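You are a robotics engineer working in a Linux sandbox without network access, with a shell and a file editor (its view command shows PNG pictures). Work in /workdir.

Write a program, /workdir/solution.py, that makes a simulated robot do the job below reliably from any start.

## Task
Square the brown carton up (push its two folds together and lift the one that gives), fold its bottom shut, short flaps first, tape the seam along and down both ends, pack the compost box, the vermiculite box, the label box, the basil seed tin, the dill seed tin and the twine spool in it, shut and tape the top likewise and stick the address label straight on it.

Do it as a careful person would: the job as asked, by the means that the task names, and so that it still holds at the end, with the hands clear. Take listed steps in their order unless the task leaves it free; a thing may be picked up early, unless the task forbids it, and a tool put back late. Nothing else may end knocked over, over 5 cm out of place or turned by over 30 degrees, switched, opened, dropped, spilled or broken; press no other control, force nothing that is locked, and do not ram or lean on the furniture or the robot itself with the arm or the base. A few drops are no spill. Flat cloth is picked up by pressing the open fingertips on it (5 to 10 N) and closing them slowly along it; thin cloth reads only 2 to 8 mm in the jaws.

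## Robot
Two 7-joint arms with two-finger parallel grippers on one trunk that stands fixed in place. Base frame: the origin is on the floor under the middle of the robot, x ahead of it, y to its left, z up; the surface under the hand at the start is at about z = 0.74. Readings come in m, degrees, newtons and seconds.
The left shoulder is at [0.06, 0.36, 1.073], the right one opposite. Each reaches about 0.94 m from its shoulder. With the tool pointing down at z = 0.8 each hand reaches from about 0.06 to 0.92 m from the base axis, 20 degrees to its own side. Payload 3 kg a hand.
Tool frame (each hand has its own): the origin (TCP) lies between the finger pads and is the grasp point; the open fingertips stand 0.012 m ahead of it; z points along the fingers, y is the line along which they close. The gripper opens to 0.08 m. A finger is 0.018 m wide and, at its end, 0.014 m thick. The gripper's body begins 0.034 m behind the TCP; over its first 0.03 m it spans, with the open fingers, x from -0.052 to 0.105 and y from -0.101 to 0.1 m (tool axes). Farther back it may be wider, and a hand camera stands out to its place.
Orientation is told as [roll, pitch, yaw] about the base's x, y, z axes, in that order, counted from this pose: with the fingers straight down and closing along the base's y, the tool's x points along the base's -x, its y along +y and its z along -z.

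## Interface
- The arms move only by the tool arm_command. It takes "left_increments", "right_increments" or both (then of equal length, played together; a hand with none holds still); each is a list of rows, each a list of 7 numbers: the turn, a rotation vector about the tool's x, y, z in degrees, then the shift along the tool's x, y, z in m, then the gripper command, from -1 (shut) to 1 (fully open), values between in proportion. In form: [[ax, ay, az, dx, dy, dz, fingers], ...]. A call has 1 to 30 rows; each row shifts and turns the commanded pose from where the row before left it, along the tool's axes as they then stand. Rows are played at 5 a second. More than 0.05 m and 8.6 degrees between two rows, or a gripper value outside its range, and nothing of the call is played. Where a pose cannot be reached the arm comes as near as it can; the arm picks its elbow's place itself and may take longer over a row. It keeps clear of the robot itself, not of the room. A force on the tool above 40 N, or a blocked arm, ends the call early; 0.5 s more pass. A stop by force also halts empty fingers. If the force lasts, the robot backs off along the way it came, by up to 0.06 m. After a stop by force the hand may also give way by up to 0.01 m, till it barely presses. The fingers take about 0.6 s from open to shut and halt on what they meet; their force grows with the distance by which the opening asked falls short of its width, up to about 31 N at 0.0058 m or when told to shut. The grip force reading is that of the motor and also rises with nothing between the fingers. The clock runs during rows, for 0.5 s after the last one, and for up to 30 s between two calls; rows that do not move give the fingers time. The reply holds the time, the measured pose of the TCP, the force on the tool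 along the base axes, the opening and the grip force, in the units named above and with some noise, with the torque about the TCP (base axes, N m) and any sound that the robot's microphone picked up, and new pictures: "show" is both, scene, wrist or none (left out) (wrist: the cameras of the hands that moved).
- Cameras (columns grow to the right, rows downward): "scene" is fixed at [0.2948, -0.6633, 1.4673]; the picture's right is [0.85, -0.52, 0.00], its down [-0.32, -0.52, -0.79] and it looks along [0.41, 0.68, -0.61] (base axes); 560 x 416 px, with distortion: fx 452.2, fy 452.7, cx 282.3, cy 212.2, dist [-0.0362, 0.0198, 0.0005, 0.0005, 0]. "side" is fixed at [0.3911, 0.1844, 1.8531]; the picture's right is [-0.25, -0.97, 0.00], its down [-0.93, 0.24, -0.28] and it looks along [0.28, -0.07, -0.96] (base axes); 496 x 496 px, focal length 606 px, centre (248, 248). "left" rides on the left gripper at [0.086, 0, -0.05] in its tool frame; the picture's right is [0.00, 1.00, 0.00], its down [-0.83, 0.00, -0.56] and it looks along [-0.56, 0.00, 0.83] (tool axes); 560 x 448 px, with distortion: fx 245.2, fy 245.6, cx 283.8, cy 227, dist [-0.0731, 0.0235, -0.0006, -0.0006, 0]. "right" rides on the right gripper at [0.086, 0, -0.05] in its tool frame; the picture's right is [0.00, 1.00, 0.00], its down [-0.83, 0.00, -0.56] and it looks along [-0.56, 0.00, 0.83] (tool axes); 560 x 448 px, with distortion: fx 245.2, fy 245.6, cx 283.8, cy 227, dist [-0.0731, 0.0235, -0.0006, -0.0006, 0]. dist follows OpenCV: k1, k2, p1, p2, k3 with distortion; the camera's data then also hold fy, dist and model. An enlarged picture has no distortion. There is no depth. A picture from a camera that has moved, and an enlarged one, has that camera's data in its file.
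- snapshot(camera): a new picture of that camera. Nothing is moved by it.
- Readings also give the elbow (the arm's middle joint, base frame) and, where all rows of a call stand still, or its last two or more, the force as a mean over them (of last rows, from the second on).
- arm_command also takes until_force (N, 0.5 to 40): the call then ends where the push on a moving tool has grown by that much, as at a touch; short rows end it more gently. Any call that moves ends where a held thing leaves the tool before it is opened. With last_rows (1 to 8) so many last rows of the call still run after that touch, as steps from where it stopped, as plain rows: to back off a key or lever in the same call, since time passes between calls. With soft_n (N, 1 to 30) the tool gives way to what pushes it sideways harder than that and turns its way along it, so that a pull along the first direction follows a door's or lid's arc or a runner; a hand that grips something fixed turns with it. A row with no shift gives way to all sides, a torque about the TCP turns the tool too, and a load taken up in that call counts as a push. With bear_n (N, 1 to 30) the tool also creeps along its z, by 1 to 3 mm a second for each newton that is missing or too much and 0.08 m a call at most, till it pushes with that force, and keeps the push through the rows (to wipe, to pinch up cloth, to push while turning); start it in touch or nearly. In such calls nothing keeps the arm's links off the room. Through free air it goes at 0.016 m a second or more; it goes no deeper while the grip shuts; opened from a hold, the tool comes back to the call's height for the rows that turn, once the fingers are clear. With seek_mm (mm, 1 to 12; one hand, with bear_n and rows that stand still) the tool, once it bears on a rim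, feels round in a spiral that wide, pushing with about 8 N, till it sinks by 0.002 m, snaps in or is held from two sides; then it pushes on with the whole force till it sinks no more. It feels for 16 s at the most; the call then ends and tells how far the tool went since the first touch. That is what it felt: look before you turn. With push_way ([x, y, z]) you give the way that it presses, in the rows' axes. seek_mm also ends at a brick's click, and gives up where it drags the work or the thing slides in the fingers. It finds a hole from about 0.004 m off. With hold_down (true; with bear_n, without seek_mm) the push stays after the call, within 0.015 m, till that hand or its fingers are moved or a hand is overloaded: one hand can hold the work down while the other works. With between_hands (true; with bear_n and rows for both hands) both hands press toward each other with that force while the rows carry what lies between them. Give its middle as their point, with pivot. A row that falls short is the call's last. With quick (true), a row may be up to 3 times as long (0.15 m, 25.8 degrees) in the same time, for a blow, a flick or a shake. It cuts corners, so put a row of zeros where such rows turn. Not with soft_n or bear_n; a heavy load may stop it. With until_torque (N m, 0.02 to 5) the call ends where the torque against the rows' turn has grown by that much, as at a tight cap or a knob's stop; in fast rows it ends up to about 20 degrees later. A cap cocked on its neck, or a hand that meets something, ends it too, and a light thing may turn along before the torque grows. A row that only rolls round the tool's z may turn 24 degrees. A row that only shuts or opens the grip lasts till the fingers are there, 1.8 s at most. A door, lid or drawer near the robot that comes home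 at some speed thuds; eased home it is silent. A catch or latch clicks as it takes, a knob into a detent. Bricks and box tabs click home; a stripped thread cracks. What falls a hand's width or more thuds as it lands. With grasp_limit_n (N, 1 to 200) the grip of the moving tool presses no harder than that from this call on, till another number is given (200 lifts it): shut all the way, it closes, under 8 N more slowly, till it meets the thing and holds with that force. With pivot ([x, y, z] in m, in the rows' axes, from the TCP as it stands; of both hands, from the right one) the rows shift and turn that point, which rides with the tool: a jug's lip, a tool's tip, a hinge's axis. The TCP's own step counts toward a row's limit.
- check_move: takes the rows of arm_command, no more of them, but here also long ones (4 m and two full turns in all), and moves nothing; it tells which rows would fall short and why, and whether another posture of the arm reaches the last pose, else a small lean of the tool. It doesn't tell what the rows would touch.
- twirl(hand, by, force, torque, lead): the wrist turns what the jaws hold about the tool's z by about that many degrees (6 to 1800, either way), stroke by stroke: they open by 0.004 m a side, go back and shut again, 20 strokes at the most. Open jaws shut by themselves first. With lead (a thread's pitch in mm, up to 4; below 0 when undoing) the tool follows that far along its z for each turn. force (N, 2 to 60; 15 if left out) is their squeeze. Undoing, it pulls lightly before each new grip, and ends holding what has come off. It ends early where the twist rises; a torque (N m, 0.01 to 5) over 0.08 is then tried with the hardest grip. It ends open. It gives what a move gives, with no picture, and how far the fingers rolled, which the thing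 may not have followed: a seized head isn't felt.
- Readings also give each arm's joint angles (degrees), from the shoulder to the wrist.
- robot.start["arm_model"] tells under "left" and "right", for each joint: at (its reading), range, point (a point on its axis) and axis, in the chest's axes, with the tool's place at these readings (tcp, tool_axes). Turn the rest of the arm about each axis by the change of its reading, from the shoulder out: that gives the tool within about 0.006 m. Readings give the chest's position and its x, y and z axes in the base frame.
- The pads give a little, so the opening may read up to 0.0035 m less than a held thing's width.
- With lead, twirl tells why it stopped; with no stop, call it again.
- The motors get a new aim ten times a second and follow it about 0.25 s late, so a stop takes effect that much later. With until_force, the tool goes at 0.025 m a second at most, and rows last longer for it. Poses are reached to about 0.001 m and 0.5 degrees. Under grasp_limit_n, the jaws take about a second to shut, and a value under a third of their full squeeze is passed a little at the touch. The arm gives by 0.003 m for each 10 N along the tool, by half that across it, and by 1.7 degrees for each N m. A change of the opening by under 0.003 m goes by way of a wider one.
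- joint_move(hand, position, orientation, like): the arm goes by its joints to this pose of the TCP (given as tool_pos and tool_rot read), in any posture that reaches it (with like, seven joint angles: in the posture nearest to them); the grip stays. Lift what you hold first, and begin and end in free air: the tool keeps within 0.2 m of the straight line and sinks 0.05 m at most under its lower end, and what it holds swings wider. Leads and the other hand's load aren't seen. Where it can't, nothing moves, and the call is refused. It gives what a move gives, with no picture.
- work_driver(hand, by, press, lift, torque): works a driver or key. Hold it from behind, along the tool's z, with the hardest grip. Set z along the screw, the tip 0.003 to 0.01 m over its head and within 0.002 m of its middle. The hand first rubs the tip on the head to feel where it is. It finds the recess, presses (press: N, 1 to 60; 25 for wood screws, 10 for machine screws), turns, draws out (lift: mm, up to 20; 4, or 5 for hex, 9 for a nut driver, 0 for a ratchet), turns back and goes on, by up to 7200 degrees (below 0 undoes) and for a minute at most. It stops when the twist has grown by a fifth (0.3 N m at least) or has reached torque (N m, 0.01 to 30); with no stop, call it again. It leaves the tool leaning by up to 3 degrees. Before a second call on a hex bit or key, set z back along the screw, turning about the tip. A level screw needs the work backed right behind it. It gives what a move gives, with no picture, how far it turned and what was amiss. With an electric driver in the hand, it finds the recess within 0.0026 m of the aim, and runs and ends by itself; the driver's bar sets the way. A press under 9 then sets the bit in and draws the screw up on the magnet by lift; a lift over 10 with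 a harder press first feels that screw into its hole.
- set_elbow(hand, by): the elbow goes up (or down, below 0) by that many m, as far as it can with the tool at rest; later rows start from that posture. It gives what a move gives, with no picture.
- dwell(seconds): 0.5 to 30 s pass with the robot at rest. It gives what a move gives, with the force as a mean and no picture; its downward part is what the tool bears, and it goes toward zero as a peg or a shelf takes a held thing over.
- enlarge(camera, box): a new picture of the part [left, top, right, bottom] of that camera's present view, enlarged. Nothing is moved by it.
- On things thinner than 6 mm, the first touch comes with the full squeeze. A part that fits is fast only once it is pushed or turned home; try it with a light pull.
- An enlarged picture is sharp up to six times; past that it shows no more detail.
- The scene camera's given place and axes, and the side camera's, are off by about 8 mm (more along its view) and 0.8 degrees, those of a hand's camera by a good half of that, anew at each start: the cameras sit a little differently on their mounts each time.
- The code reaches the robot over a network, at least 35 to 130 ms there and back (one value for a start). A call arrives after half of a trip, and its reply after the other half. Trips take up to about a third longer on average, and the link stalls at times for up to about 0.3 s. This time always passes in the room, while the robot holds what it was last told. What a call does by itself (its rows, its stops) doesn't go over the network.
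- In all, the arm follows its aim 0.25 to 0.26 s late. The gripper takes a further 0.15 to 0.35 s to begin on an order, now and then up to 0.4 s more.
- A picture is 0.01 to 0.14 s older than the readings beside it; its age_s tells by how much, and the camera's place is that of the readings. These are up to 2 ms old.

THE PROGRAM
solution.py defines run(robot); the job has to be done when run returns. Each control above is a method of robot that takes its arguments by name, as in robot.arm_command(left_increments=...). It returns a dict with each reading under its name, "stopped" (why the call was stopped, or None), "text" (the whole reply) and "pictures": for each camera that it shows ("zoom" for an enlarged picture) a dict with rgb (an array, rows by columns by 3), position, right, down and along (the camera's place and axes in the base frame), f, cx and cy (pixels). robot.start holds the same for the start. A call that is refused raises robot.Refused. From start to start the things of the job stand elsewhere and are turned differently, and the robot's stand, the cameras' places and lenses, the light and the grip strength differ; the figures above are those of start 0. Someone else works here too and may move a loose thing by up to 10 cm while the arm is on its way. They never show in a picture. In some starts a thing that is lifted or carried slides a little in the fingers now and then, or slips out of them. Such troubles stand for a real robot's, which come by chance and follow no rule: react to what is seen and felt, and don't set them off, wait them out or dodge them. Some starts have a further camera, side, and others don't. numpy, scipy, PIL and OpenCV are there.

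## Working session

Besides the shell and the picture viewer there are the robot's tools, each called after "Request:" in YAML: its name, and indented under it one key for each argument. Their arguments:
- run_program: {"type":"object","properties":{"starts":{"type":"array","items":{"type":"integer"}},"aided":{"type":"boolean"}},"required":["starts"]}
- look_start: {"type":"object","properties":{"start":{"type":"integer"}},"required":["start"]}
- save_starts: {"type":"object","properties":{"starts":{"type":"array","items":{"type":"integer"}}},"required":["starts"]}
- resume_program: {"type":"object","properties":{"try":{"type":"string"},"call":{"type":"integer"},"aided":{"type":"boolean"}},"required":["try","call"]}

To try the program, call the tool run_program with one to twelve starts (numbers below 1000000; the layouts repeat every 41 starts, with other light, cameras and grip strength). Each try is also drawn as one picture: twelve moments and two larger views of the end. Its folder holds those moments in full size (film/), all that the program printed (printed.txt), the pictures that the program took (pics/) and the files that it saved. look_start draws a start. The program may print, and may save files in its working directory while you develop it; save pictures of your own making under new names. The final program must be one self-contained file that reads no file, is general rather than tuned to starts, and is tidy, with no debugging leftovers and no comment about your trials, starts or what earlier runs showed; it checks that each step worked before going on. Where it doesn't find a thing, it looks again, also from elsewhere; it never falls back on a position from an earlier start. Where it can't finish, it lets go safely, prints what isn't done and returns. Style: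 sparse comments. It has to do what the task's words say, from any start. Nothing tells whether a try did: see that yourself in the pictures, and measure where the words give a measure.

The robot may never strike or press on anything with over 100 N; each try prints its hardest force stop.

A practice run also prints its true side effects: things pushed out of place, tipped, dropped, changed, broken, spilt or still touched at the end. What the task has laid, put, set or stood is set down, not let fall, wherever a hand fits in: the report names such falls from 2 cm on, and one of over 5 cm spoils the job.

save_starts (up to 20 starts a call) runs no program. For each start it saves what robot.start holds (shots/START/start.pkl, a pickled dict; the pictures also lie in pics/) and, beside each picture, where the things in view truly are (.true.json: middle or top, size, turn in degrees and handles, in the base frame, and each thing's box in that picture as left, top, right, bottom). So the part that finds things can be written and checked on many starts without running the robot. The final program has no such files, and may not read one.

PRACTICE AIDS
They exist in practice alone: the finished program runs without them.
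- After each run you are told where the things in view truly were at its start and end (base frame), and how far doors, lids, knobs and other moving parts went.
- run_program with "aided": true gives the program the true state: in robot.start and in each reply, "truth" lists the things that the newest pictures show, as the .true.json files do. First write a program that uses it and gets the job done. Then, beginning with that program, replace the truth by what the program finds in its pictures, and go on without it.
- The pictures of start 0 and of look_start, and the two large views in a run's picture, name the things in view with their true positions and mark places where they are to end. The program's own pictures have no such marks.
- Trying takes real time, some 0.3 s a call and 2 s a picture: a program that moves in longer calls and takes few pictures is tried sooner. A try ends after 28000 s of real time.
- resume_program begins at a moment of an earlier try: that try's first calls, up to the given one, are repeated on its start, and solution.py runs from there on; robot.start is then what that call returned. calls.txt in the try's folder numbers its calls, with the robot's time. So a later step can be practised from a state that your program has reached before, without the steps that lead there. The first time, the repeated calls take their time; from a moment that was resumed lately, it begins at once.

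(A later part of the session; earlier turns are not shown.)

View /workdir/tmp/a.png

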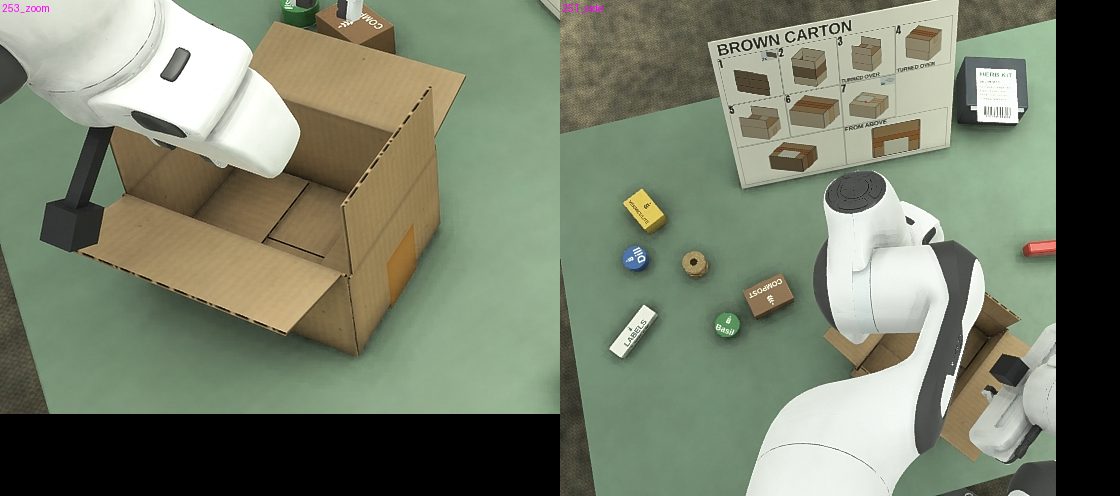

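```bash
cd /workdir; ls; ls runs | tail -5
```

```text
exp.py
lib0.py
log.txt
pics
runs
shots
solution.py
start0
tmp
tools
031_start0
032_start0
033_start0
034_start0
035_start0
```

```bash
cd /workdir; cat lib0.py
```

```text
import math
import numpy as np
import cv2
from scipy.spatial.transform import Rotation as Rot

R0 = np.diag([-1.0, 1.0, -1.0])
X,Y,Z=np.eye(3)
def V(*a): return np.array(a, float)
def unit(v):
    v=np.asarray(v,float); return v/np.linalg.norm(v)
def rpy(r,p,y): return Rot.from_euler('xyz',[r,p,y],degrees=True).as_matrix()@R0
def rot(axis,deg): return Rot.from_rotvec(unit(axis)*math.radians(deg)).as_matrix()
def frame(z,y):
    z=unit(z); y=np.asarray(y,float); y=unit(y-z*(y@z)); return np.column_stack([np.cross(y,z),y,z])
def framex(z,x):
    z=unit(z); x=np.asarray(x,float); x=unit(x-z*(x@z)); return np.column_stack([x,np.cross(z,x),z])
def cos(a): return math.cos(math.radians(a))
def sin(a): return math.sin(math.radians(a))
def gap(w): return float(np.clip(w/0.04-1,-1,1))
HANDS=('left','right')
class Bot:
    def __init__(s,robot):
        s.r=robot; s.last=robot.start
        s.grip={h:(gap(s.last[h+'_finger_gap']) if s.last[h+'_gripper_force']<3 else -1.0) for h in HANDS}
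        s.cmd={}
        for h in HANDS: s.sync(h)
    def pos(s,h): return V(*s.last[h+'_tool_pos'])
    def ori(s,h): return rpy(*s.last[h+'_tool_rot'])
    def force(s,h): return V(*s.last[h+'_contact_force'])
    def sync(s,h):
        R=s.ori(h); f=R.T@s.force(h)
        give=R@(f*V(0.00015,0.00015,0.0003)) if np.linalg.norm(f)>2.5 else 0
        s.cmd[h]=(s.pos(h)-give,R)
    def count(s,h,w,step,turn):
        p,R=s.cmd[h]
        q=p if w[0] is None else np.asarray(w[0],float); Q=R if w[1] is None else w[1]
        a=np.degrees(Rot.from_matrix(R.T@Q).magnitude())
        return max(1,math.ceil(max(np.linalg.norm(q-p)/step,a/turn)-1e-6))
    def rows(s,h,w,n):
        p,R=s.cmd[h]; out=[]
        if len(w)>2 and w[2] is not None: s.grip[h]=w[2]
        q=p if w[0] is None else np.asarray(w[0],float); Q=R if w[1] is None else w[1]
        rv=Rot.from_matrix(R.T@Q).as_rotvec(); d=(q-p)/n
        for i in range(n):
            out.append([float(x) for x in (*np.degrees(rv/n),*(R.T@d),s.grip[h])])
            R=R@Rot.from_rotvec(rv/n).as_matrix()
        s.cmd[h]=(q,R)
        return out
    def go(s,step=0.04,turn=8.0,left=None,right=None,hold=0,**kw):
        ways={h:w for h,w in (('left',left),('right',right)) if w}
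        rr={h:[] for h in ways}
        for i in range(max(len(w) for w in ways.values())):
            now={h:(w[i] if i<len(w) else (None,None)) for h,w in ways.items()}
            n=max(s.count(h,w,step,turn) for h,w in now.items())
            for h,w in now.items(): rr[h]+=s.rows(h,w,n)
        n=max(len(x) for x in rr.values())+hold
        for h in rr: rr[h]+=[[0,0,0,0,0,0,s.grip[h]]]*(n-len(rr[h]))
        odd=False
        for i in range(0,n,30):
            k=dict(kw)
            if i+30<n: k.pop('show',None)
            s.last=s.r.arm_command(**{h+'_increments':x[i:i+30] for h,x in rr.items()},**k)
            t=short(s)
            if t and not (kw.get('until_force') and 'as was asked' in t[0]): print('   !',t)
            if s.last['stopped']:
                odd=True
                if 'passed its limit' in s.last['text'] and not kw.get('until_force'): s.say('STOP'); raise RuntimeError('force stop')
                break
        for h in rr:
            err=np.linalg.norm(s.pos(h)-s.cmd[h][0])
            if odd or 'bear_n' in kw or 'soft_n' in kw: s.sync(h)
            elif err>0.004+0.0004*np.linalg.norm(s.force(h)):
                print('   ! off',h,round(err,4)); s.sync(h)
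        return s.last
    def say(s,tag='',hs=HANDS):
        l=s.last
        print(tag,'t',l['t'],*[f"| {h[0]} {np.round(l[h+'_tool_pos'],3).tolist()} F{l[h+'_contact_force']} g{l[h+'_finger_gap']}" for h in hs])

CAM=V(0.086,0,-0.05); CAX=np.array([[0,-0.827,-0.5623],[1,0,0],[0,-0.5623,0.827]])
def campose(eye,target,right):
    a=unit(np.asarray(target)-eye); r=np.asarray(right,float); r=unit(r-a*(r@a)); d=np.cross(a,r)
    R=np.column_stack([r,d,a])@CAX.T
    U,_,W=np.linalg.svd(R); R=U@W
    return eye-R@CAM,R
def project(pic,P):
    P=np.atleast_2d(P)-pic['position']
    x=P@pic['right']/(P@pic['along']); y=P@pic['down']/(P@pic['along'])
    if 'dist' in pic:
        k1,k2,p1,p2,k3=pic['dist']; r2=x*x+y*y; g=1+k1*r2+k2*r2*r2+k3*r2**3
        x,y=x*g+2*p1*x*y+p2*(r2+2*x*x),y*g+p1*(r2+2*y*y)+2*p2*x*y
    return np.stack([pic['cx']+pic['f']*x,pic['cy']+pic.get('fy',pic['f'])*y],-1)
def zoom(b,cam,P,half):
    pic=b.last['pictures'].get(cam) or b.r.start['pictures'].get(cam) or b.r.snapshot(camera=cam)['pictures'][cam]
    u,v=project(pic,P)[0]; H,W=pic['rgb'].shape[:2]
    u=min(max(u,half),W-half); v=min(max(v,half),H-half)
    return b.r.enlarge(camera=cam,box=[int(u-half),int(v-half),int(u+half),int(v+half)])
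def tr(b,snap=None):
    t=b.last.get('truth') if snap is None else (b.r.snapshot(camera=snap)['truth'] if isinstance(snap,str) else snap['truth'])
    out=[]
    for x in t or []:
        n=x['name']
        if n=='brown carton': out.append(f"C{x['centre']} yaw{x['yaw']} tilt{x['tilt']}")
        elif 'now' in x: out.append(''.join(w[0] for w in n.split()[2:])+f"={x['now']:.1f}")
    print('   truth',' '.join(sorted(out)))
    return {x['name']:x for x in t or []}
def short(b):
    l=b.last
    return [x for x in l['text'].split('\n') if not any(x.startswith(k) for k in('t:','left_','right_','stops so far','chest','right joints','left joints'))]
def flat_truth(T):
    c=T['brown carton']; u=V(cos(c['yaw']),sin(c['yaw']),0)
    return V(*c['centre'][:2],0.74)+0.075*u,u
import builtins
_log=open('log.txt','w')
def print(*a): builtins.print(*a,file=_log,flush=True)
def lean(out,a): return framex(-Z*cos(a)-out*sin(a),out)
def at(p,R): return p-R@V(-0.009,0,0.012),R
def gunpose(roller,s,beta,sign=-1,gam=0,grip=0.18):
    g1=cos(beta)*s+sin(beta)*Z; g2=-sin(beta)*s+cos(beta)*Z; n=np.cross(g1,g2)
    return roller+grip*g1+0.034*g2, framex(n*cos(gam)-g1*sin(gam),sign*g1)
def ft(b,h,tag=''):
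    l=b.last; print(tag,'t',l['t'],np.round(b.pos(h),3).tolist(),'F',l[h+'_contact_force'],'T',l[h+'_ft_torque'],'gap',l[h+'_finger_gap'],l[h+'_gripper_force'],'q',np.round(l[h+'_joint angles']).astype(int).tolist())
def watch(b,cam,P,half):
    b.last2=b.r.snapshot(camera=cam); pic=b.last2['pictures'][cam]
    u,v=project(pic,P)[0]; H,W=pic['rgb'].shape[:2]
    u=min(max(u,half),W-half); v=min(max(v,half),H-half)
    return b.r.enlarge(camera=cam,box=[int(u-half),int(v-half),int(u+half),int(v+half)])
T=0.0035
def square(b,c,u,top=133,ha='left',hb='right',dbg=False):
    v=np.cross(Z,u); g=0.04
    A=c-0.18*u; B=c+0.18*u
    def RB(al): return frame(-Z*cos(al)-u*sin(al),-u)
    def f1(p,al,e=0.0): R=RB(al); return p-R@V(0,-g/2,0.012-e),R,gap(g)
    RA=lean(-u,8)
    b.go(**{ha:[(*at(A-0.012*u+0.03*Z,RA),gap(.06))],hb:[f1(B+0.012*u+0.035*Z,20)]})
    b.go(**{ha:[at(A-0.012*u+0.0035*Z,RA)],hb:[f1(B+0.012*u+0.009*Z,20)]},step=0.01); b.say('down')
    b.go(**{ha:[at(A-0.002*u+0.0035*Z,RA)]})
    b.go(**{hb:[f1(B-0.012*u+0.009*Z,20)]},until_force=4); b.say('pushed')
    pa=b.pos(ha)+b.ori(ha)@V(-0.009,0,0.012); pb=b.pos(hb)+b.ori(hb)@V(0,-g/2,0.012)
    print('len',(pb-pa)@u,pa,pb)
    C=pa+0.2095*u; C[2]=0.7435
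    def H(th): return C+0.1495*(cos(th)*u+sin(th)*Z)
    def pB(th):
        sq=np.interp(th,[2.3,3,5,10,20,40,75],[.004,.008,.011,.011,.008,.003,0])
        dz=np.interp(th,[0,70,85,100,120],[0,0,.003,.003,.0005])
        al=np.interp(th,[10,55,68,95,110],[20,20,7,7,0])
        if th<=60:
            e=np.interp(th,[10,30],[0,0.003])
            return f1(H(th)+(T*sin(th)-sq)*u,al,e)
        R=RB(al)
        if th<68: return f1(H(th)+(T*sin(th)-sq)*u,al,0.003)
        return H(th)+(T-sq-g*cos(al))*u+(T-dz)*Z-R@V(0,g/2,0.012),R,gap(g)
    def pA(th):
        a=np.interp(th,[30,60],[8,28]); h=max(0.0035,0.018*sin(a)+0.0012)
        du=np.interp(th,[0,30,60,75],[0,-0.001,0,-0.0015])
        if th>70: du=min(du,((h+0.0644)*cos(th)-T)/sin(th)-0.0126)
        p=pa*V(1,1,0)+Z*(0.74+h)+u*du
        return at(p,lean(-u,a))
    def move(seq,both=True):
        w={hb:[pB(t) for t in seq]}
        if both: w[ha]=[pA(t) for t in seq]
        b.go(**w,step=0.05,turn=8.5,hold=2); b.say(f'th{seq[-1]}')
        if dbg: tr(b,'side')
    move([2.3,3,5,7,10]); move(range(13,41,3)); move(range(43,65,3)); move(range(66,93,2))
    b.go(**{ha:[(b.cmd[ha][0]-0.02*u+0.003*Z,None),(b.cmd[ha][0]-0.2*u+0.15*Z,None)]}); b.say('A away')
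    move(range(94,125,3),False); move(list(range(127,top,3))+[top],False)
    for i in range(3):
        b.last=b.r.dwell(seconds=2); b.say('dwell')
    move(range(top-3,110,-3),False); move(range(108,88,-3),False)
    b.go(**{hb:[(b.cmd[hb][0]+0.01*Z+0.003*u,None),(b.cmd[hb][0]+0.06*Z+0.04*u,None)]},step=0.005)

HL,HW,HH,FL=0.1085,0.0785,0.0505,0.075
def ends(u): return {'left':-u,'right':u} if u[1]<0 else {'left':u,'right':-u}
def carry(b,O,Rc,ang,O2,yaw=0,off=V(0,0,0),a=42,g=0.05,mid=0.5,sq=0.0035,floor=None):
    u=Rc[:,0]; e=Rc.T@rot(u,-ang*mid)@Z
    sg={h:np.sign(o@u) for h,o in ends(u).items()}
    def pose(h,O,Rc,d,up=0):
        out=sg[h]*X
        R=Rc@framex(-e*sin(a)-out*cos(a),out)
        return (*at(O+Rc@(off+out*(HL+d))+up*Z,R),gap(g))
    b.go(**{h:[pose(h,O,Rc,0.08,0.15),pose(h,O,Rc,0.06,0.02),pose(h,O,Rc,0.03)] for h in HANDS}); b.say('near')
    b.go(**{h:[pose(h,O,Rc,-sq)] for h in HANDS},step=0.006,hold=2); b.say('held')
    way={h:[] for h in HANDS}
    n=16
    for k in range(n+1):
        t=k/n; Rk=rot(Z,yaw*t)@rot(u,ang*t)@Rc
        low=abs(Rk[2,1])*(HH+FL if Rk[2,1]<0 or floor is None else floor)+abs(Rk[2,2])*HW
        Ok=O+(O2-O)*t; Ok[2]=0.74+low+0.015
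        for h in HANDS: way[h].append(pose(h,Ok,Rk,-sq))
    b.go(**way,step=0.02); b.say('turned')
    b.go(**{h:[pose(h,O2,Rk,-sq)] for h in HANDS},step=0.005,hold=2); b.say('down')
    b.go(**{h:[pose(h,O2,Rk,0.01)] for h in HANDS},step=0.005)
    b.go(**{h:[pose(h,O2,Rk,0.04),pose(h,O2,Rk,0.05,0.15)] for h in HANDS})
    return Rk
def front(T):
    c=T['brown carton']; return V(*c['centre']),V(cos(c['yaw']),sin(c['yaw']),0)

def sides(d): return {'left':d,'right':-d} if d[1]+0.3*d[0]>0 else {'left':-d,'right':d}
def onflap(hinge,out,ph,r,lam,side=1,g=0.0):
    R=lean(out,lam); d=cos(ph)*Z-sin(ph)*out; n=side*(sin(ph)*Z+cos(ph)*out)
    if side>0 and ph<-lam: return (*at(hinge+FL*d+T*n+(FL-r)*R[:,2],R),gap(g))
    if side<0 and ph>-lam: return hinge+FL*d+(FL-r)*R[:,2]-R@V(0.009,0,0.012),R,gap(g)
    c=min((R@V(x,0,0.012) for x in(-0.009,0.009)),key=lambda c:c@n)
    p=hinge+r*d+(T if side>0 else 0)*n
    return p-R@V(0,0,0.012)-n*((c-R@V(0,0,0.012))@n),R,gap(g)
def splay(b,top,w,to=-70,g=0.03):
    S=sides(w); P=lambda h,ph,r=0.055: onflap(top+0.075*S[h],S[h],ph,r,22,-1,g)
    b.go(**{h:[(P(h,10)[0]+0.07*Z+0.05*S[h],*P(h,10)[1:]),(P(h,10)[0]+0.04*Z,None),P(h,10)] for h in HANDS}); b.say('in')
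    b.go(**{h:[P(h,ph) for ph in range(0,to-1,-5)] for h in HANDS},hold=5); b.say('splayed')
    b.go(**{h:[P(h,ph) for ph in range(to,-20,10)]+[(P(h,-25)[0]+0.05*Z,None)] for h in HANDS})
def fold(b,top,d,dist,a0,a1,lam,r1,wait=1,g=0.03,dbg=None):
    S=sides(d); P=lambda h,ph: onflap(top+dist*S[h],S[h],ph,np.interp(ph,[-40,0,80],[0.056,0.052,r1]),np.interp(ph,[0,60],[0,lam]),1,g)
    b.go(**{h:[(P(h,a0)[0]*V(1,1,0)+(top[2]+0.13)*Z+0.01*S[h],*P(h,a0)[1:]),(P(h,a0)[0]+0.01*S[h],None)] for h in HANDS}); b.say('beside')
    seq=list(np.arange(a0,a1,6))+[a1]
    for k in range(0,len(seq),8):
        b.go(**{h:[P(h,ph) for ph in seq[k:k+8]] for h in HANDS},hold=2); b.say(f'ph{seq[k:k+8][-1]}')
        if dbg: tr(b,dbg)
    b.last=b.r.dwell(seconds=wait); b.say('waited')
    b.go(**{h:[P(h,ph) for ph in np.arange(a1,59,-8)]+[(P(h,60)[0]*V(1,1,0)+(top[2]+0.13)*Z+0.06*S[h],None)] for h in HANDS})
def standing(T):
    c=T['brown carton']; u=V(cos(c['yaw']),sin(c['yaw']),0); return V(*c['centre']),u

SHOULDER={'left':V(0.06,0.36,1.073),'right':V(0.06,-0.36,1.073)}
LO=V(-164,-99,-164,6,-164,-33,-209); HI=V(164,99,164,174,164,179,119)
def U(v): return v/np.linalg.norm(v,axis=-1,keepdims=True)
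def sang(a,b,ax): return np.degrees(np.arctan2((np.cross(a,b)*ax).sum(-1),(a*b).sum(-1)))
def euler(R): return Rot.from_matrix(R@R0.T).as_euler('xyz',degrees=True).tolist()
def postures(h,p,R):
    m=1 if h=='right' else -1
    q7=np.arange(-205,118,3.0); c,s=np.cos(np.radians(m*q7))[:,None],np.sin(np.radians(m*q7))[:,None]
    x,y,z=R.T; a6=s*x+c*y; x6=s*y-c*x
    r=p-0.207*z-0.088*x6-SHOULDER[h]; d=np.linalg.norm(r,axis=-1); e=r/d[:,None]
    La,Lb=math.hypot(.316,.0825),math.hypot(.384,.0825); out=[]
    with np.errstate(invalid='ignore'):
        al=np.arccos((Lb**2+d*d-La**2)/(2*Lb*d))+math.atan(.0825/.384)
        be=(np.arccos((La**2+d*d-Lb**2)/(2*La*d))+math.atan(.0825/.316))[:,None]
        ez,ex=e@z,(e*x6).sum(-1)
        for br in (1,-1):
            th=(np.arctan2(ex,ez)+br*np.arccos(np.cos(al)/np.hypot(ez,ex)))[:,None]
            z5=np.cos(th)*z+np.sin(th)*x6
            up=-U(z5-e*(z5*e).sum(-1,keepdims=True))
            z3=np.cos(be)*e+np.sin(be)*up; a4=np.cross(up,e)
            q2=np.degrees(np.arccos(z3[:,2])); q1=np.degrees(np.arctan2(z3[:,1],z3[:,0]))
            q3=sang(U(np.cross(Z,z3)),a4,z3); q6=sang(z5,z+0*z5,a6)
            rest=[sang(z3,z5,a4),m*sang(a4,a6,z5),np.where(q6<-90,q6+360,q6),q7]
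            out+=[np.stack([m*q1,q2,m*q3,*rest],-1),np.stack([m*(q1%360-180),-q2,m*(q3%360-180),*rest],-1)]
    q=np.vstack(out); q=q[~np.isnan(q).any(1)]
    mg=np.minimum(q-LO,HI-q); mg[:,3]=np.minimum(mg[:,3]*1.5,q[:,3]-35); mg=mg.min(1)
    return q[mg>0],mg[mg>0]
def dense(P,step=0.03,turn=6):
    out=[P[0][:2]]
    for (p,R,*_),(q,Q,*_) in zip(P,P[1:]):
        rv=Rot.from_matrix(Q@R.T).as_rotvec()
        n=max(1,math.ceil(max(np.linalg.norm(q-p)/step,np.degrees(np.linalg.norm(rv))/turn)))
        out+=[(p+(q-p)*s,Rot.from_rotvec(rv*s).as_matrix()@R) for s in np.linspace(0,1,n+1)[1:]]
    return out
def route(h,P,q0=None,w=None,wrist=None):
    hist=[]; prev=None if q0 is None else (np.array([q0],float),np.zeros(1))
    for k,(p,R) in enumerate(P):
        q,m=postures(h,p,R)
        if not len(q): return None,-1
        cost=(20/(m+2))**2*(1 if w is None else w[k]); back=None
        if wrist is not None and w[k]>1: cost=cost+((q[:,4]-wrist)/25)**2
        if prev is not None:
            d=np.abs(q[:,None]-prev[0][None]).max(-1)
            c=prev[1][None]+(d/15)**2+(d/25)**6; back=c.argmin(1); cost=cost+c.min(1)
        prev=(q,cost); hist.append((q,m,back))
    i=cost.argmin(); tr=[]; ms=[]
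    for q,m,back in hist[::-1]:
        tr.append(q[i]); ms.append(m[i]); i=0 if back is None else back[i]
    return np.array(tr[::-1]),np.array(ms[::-1])
def steer(b,h,way,then=(),wrist=None):
    P=[b.cmd[h]]*5+dense([b.cmd[h]]+way); n=len(P)
    F=dense([way[-1]]+list(then)) if then else []
    Q,m=route(h,P+F,b.last[h+'_joint angles'],[0.3]*n+[3]*len(F),wrist)
    at=V(*b.last[h+'_joint angles'])
    for k in range(n):
        if k==n-1 or np.abs(Q[k+1]-at).max()>40:
            b.last=b.r.joint_move(hand=h,position=P[k][0].tolist(),orientation=euler(P[k][1]),like=Q[k].tolist()); at=Q[k]
    b.cmd[h]=way[-1][:2]; print('   steer',h,np.round(b.last[h+'_joint angles']).astype(int).tolist(),'margin',round(m[:n].min()),round(m[n-1:].min()),b.last['t'])
def low(p,R): return p-R@V(0.009,0,0.012),R
def carry(b,O,Rc,ang,O2,yaw=0,off=V(0,0,0),tilt=None,g=0.02,sq=0.0035,floor=None):
    u=Rc[:,0]; E={h:Rc.T@rot(u,-ang*tilt[h][0])@Z for h in HANDS}
    sg={h:np.sign(o@u) for h,o in ends(u).items()}
    def pose(h,O,Rc,d,up=0):
        out=sg[h]*X; e=E[h]; a=tilt[h][1]
        R=Rc@framex(-e*sin(a)-out*cos(a),out)
        return (*at(O+Rc@(off+out*(HL+d))+up*Z,R),gap(g))
    way={h:[] for h in HANDS}
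    n=16
    for k in range(n+1):
        t=k/n; Rk=rot(Z,yaw*t)@rot(u,ang*t)@Rc
        low=abs(Rk[2,1])*(HH+FL if Rk[2,1]<0 or floor is None else floor)+abs(Rk[2,2])*HW
        Ok=O+(O2-O)*t; Ok[2]=0.74+low+0.015
        for h in HANDS: way[h].append(pose(h,Ok,Rk,-sq))
    for h in HANDS: steer(b,h,[pose(h,O,Rc,0.04,0.1)],[pose(h,O,Rc,0.03)]+way[h])
    b.go(**{h:[pose(h,O,Rc,0.03,0.02),pose(h,O,Rc,0.02)] for h in HANDS}); b.say('near')
    b.go(**{h:[pose(h,O,Rc,-sq)] for h in HANDS},step=0.006,hold=2); b.say('held')
    for k in (0,6,12):
        b.go(**{h:way[h][k:k+6] for h in HANDS},step=0.02)
        for h in HANDS: ft(b,h,'turn')
    b.go(**{h:[pose(h,O2,Rk,-sq)] for h in HANDS},step=0.005,hold=2); b.say('down')
    b.go(**{h:[pose(h,O2,Rk,0.01)] for h in HANDS},step=0.005)
    b.go(**{h:[pose(h,O2,Rk,0.03),pose(h,O2,Rk,0.03,0.12)] for h in HANDS})
    return Rk
```

```bash
cd /workdir; cat exp.py; cat tmp/exp_tape2.py; diff <(cat lib0.py) runs/029_start0/solution.py | grep '^>' | tail -60; cat tools/summ.py; cat tools/cam.py; cat tools/mont.py; ls runs/035_start0 runs/035_start0/film runs/035_start0/pics; ls tmp
```

```text
def run(robot):
    b=Bot(robot)
    O=V(0.462,-0.002,0.866); u=V(cos(-55),sin(-55),0)
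    Rc=np.column_stack([u,-Z,np.cross(u,-Z)])
    O2=V(.46,-.04,.74+HW); tilt={'left':(.5,70),'right':(.6,45)}
    Rc=carry(b,O,Rc,90,O2,off=V(0,-.025,.053),tilt=tilt); tr(b,'side')
    O3=V(.46,-.04,.74+.0545)
    Rc=carry(b,O2,Rc,90,O3,off=V(0,.015,.053),tilt=tilt,floor=.0545); T=tr(b,'side')
    print(T['brown carton inside'])
    u,v,w=Rc.T
    splay(b,O3+0.051*Z,w,to=-135,g=0.03); tr(b,'side'); watch(b,'scene',O3,90)
def run(robot):
    b=Bot(robot); h='right'; gam=25
    O=V(0.461,-0.001,0.866); u=V(cos(-55),sin(-55),0); s=-u; n=np.cross(s,Z)
    G=lambda p,t: gunpose(p,s,90-t,-1,gam)
    top=O+0.0545*Z; E1=top-0.1085*s; E2=top+0.1085*s; t2=60
    def roller():
        R=b.ori(h); g1=-(R[:,0]*cos(gam)+R[:,2]*sin(gam)); nn=R[:,2]*cos(gam)-R[:,0]*sin(gam); g2=np.cross(nn,g1)
        r=b.pos(h)-0.18*g1-0.034*g2
        return np.round([(r-E2)@s,(r-E2)@n,(r-E2)[2],math.degrees(math.atan2(g1@s,g1[2]))],4).tolist()
    def rep(tag): print(tag,b.last['t'],'roller',roller(),'Fs,n,z',np.round([b.force(h)@s,b.force(h)@n,b.force(h)[2]+3.9],1),'Tn',round(V(*b.last[h+'_ft_torque'])@n,2),np.round(b.last[h+'_joint angles']).astype(int).tolist())
    rep('start')
    w=b.cmd[h][1].T@-Z
    b.go(right=[(None,None)],hold=10,bear_n=6,push_way=w.tolist()); rep('bear')
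    b.go(left=[(b.cmd['left'][0]+0.02*Z,None)],step=0.005); tr(b,'side'); rep('let go')
    R=lean(n,35); H=top+0.066*n+0.0*s
    b.go(left=[(b.cmd['left'][0]+0.06*Z+0.05*s,None),(low(H+0.06*Z+0.08*n+0.15*s,R)[0],lean(unit(n+s),35)),low(H+0.05*Z+0.04*n,R),low(H+0.01*Z,R)]); ft(b,'left','over')
    b.go(left=[low(H-0.01*Z,R)],until_force=3,step=0.003); ft(b,'left','touch')
    b.go(left=[(b.cmd['left'][0]-0.001*Z,None)],hold=8,bear_n=16,push_way=(R.T@-Z).tolist()); ft(b,'left','press'); tr(b,'side')
    for dd,t in ((0.09,-8),(0.12,2),(0.15,14),(0.18,26),(0.21,38)):
        z=roller()[2]; w=b.cmd[h][1].T@-Z
        b.go(right=[G(E1+dd*s+z*Z,t)],step=0.006,turn=2,hold=3,bear_n=6,push_way=w.tolist()); rep(f'top{dd}')
    tr(b,'side')
    for ds,dz,t in ((0.002,0.011,45),(0.008,0.008,52),(0.0115,0.001,60),(0.0105,-0.008,65),(0.008,-0.012,65),(0.007,-0.03,65),(0.007,-0.05,65)):
        b.go(right=[G(E2+ds*s+dz*Z,t)],step=0.006,turn=2,hold=2); rep(f'E2 {ds} {dz}'); print('    L',b.force('left'))
    tr(b,'side')
>             print('   jm',np.round(Q[k]).astype(int).tolist(),np.round(b.last[h+'_joint angles']).astype(int).tolist(),b.last['t'])
>     b.cmd[h]=way[-1][:2]
> def run(robot):
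>     b=Bot(robot); h='right'; gam=25
>     O=V(0.461,-0.001,0.866); u=V(cos(-55),sin(-55),0); s=-u; n=np.cross(s,Z)
>     g1=V(0.087,0.996,0); P=V(0.576,-0.332,0.772)-0.053*g1
>     R=framex(-Z*cos(gam)-g1*sin(gam),-g1)
>     b.go(right=[(V(0.42,-0.33,1.08),None),(P+0.2*Z,R,gap(.06)),(P+0.05*Z,R)]); b.say()
>     b.go(right=[(P,R)],step=0.02); ft(b,h,'at')
>     b.go(right=[(P,R,-1)],hold=4); ft(b,h,'grip')
>     b.go(right=[(P+0.1*Z,R)],step=0.02); ft(b,h,'up')
>     G=lambda p,t: gunpose(p,s,90-t,-1,gam)
>     top=O+0.0545*Z; E1=top-0.1085*s; E2=top+0.1085*s; t2=60
>     b.go(right=[(P+0.3*Z,R)])
>     then=[G(E1-.03*s-.05*Z,-15),G(E1-.012*s+.012*Z,-15),G(E1+.07*s+.012*Z,-10),G(E1+.14*s+.012*Z,15),G(E2+.012*Z,40),G(E2+.012*s,t2),G(E2+.012*s-.05*Z,t2),G(E2+.03*s-.07*Z,30)]
>     steer(b,h,[G(E1-0.1*s+0.03*Z,-15)],then,-85)
>     b.go(right=[G(E1-0.03*s-0.05*Z,-15)],step=0.02,hold=2); ft(b,h,'near')
>     t=watch(b,'scene',E1,90)['truth']; print([x for x in t if 'tape' in x['name']])
>     b.go(right=[G(E1+0.01*s-0.05*Z,-15)],until_force=1.5,step=0.002); ft(b,h,'touch')
>     p,R=b.cmd[h]; d=(p-G(E1-0.012*s-0.05*Z,-15)[0])@s; print('d',d)
>     b.go(right=[G(E1+(d-0.012+0.006)*s-0.05*Z,-15)],step=0.003,hold=3); ft(b,h,'press')
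>     b.go(right=[G(E1+(d-0.012+0.006)*s-0.006*Z,-15)],step=0.005,hold=2); ft(b,h,'wall')
>     for ds,dz in ((-0.009,0.002),(-0.009,0.009),(-0.005,0.015),(0.002,0.015),(0.005,0.0105)):
>         b.go(right=[G(E1+(ds+d)*s+dz*Z,-15)],step=0.004)
>     ft(b,h,'edge')
>     for dd in (0.005,0.03,0.065):
>         try:
>             w=b.cmd[h][1].T@-Z
>             b.go(right=[(b.cmd[h][0]+s*((G(E1+(dd+d)*s,-15)[0]-b.cmd[h][0])@s),None)],step=0.004,hold=3,bear_n=6,push_way=w.tolist()); ft(b,h,f'bear{dd}'); print(short(b))
>         except robot.Refused as e: print(e); return
>     tr(b,'side'); watch(b,'scene',top,90)
import json,pickle,glob,os,numpy as np
def truth(s):
    T={}
    for f in glob.glob(f'/workdir/shots/{s}/pics/*.true.json'):
        d=json.load(open(f))
        for k,v in d.items():
            if isinstance(v,list):
                for x in v: T[x['name']]=x
    return T
if __name__=='__main__':
  names=set()
  for s in range(41):
    if not os.path.exists(f'shots/{s}'): continue
    T=truth(s); names|=set(T)
    st=pickle.load(open(f'shots/{s}/start.pkl','rb'))
    def g(n):
        x=T.get(n)
        if not x: return '-'
        c=x.get('centre',x.get('top'))
        return f"({c[0]:.2f},{c[1]:.2f},{c[2]:.3f}|{x.get('yaw',0):.0f})"
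    print(s,'S' if 'side' in st['pictures'] else ' ','C',g('brown carton'),'bw',g('brown carton back wall'),'lab',g('address label'),'comp',g('compost box'),'lf',g('leaflet'),'gun',g('tape gun'), len(T))
  print(names)
import json,sys,numpy as np,cv2
sys.path.insert(0,'/workdir')
from lib0 import *
def load(f):
    d=json.load(open(f[:-4]+'.json')); d={k:(np.array(v) if isinstance(v,list) else v) for k,v in d.items()}
    d['rgb']=cv2.imread(f)[:,:,::-1].copy(); return d
from builtins import print
import sys
from PIL import Image, ImageDraw
# mont.py out cols [scale] files...
out=sys.argv[1]; cols=int(sys.argv[2]); a=sys.argv[3:]
sc=1
try: sc=float(a[0]); a=a[1:]
except ValueError: pass
ims=[Image.open(f).convert('RGB') for f in a]
ims=[m.resize((int(m.width*sc),int(m.height*sc)),Image.LANCZOS) for m in ims]
W=max(m.width for m in ims);H=max(m.height for m in ims)
o=Image.new('RGB',(W*cols,H*((len(ims)+cols-1)//cols)))
for i,m in enumerate(ims):
    ImageDraw.Draw(m).text((2,2),a[i].split('/')[-1][:-4] if len(set(x.split('/')[1] for x in a))==1 else a[i].split('/')[1]+' '+a[i].split('/')[-1][:-4],fill=(255,0,255))
    o.paste(m,((i%cols)*W,(i//cols)*H))
o.save(out)
runs/035_start0:
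calls.txt
film
film.png
log.txt
pics
printed.txt
solution.py

runs/035_start0/film:
00_339s.png
01_359s.png
02_359s.png
03_380s.png
04_380s.png
05_400s.png
06_400s.png
07_423s.png
08_423s.png
09_434s.png
10_434s.png
11_434s.png

runs/035_start0/pics:
214_right.json
214_right.png
229_side.json
229_side.png
245_side.json
245_side.png
251_side.json
251_side.png
252_scene.json
252_scene.png
253_zoom.json
253_zoom.png
a.png
b.png
exp_tape2.py
lay.py
x.py
```

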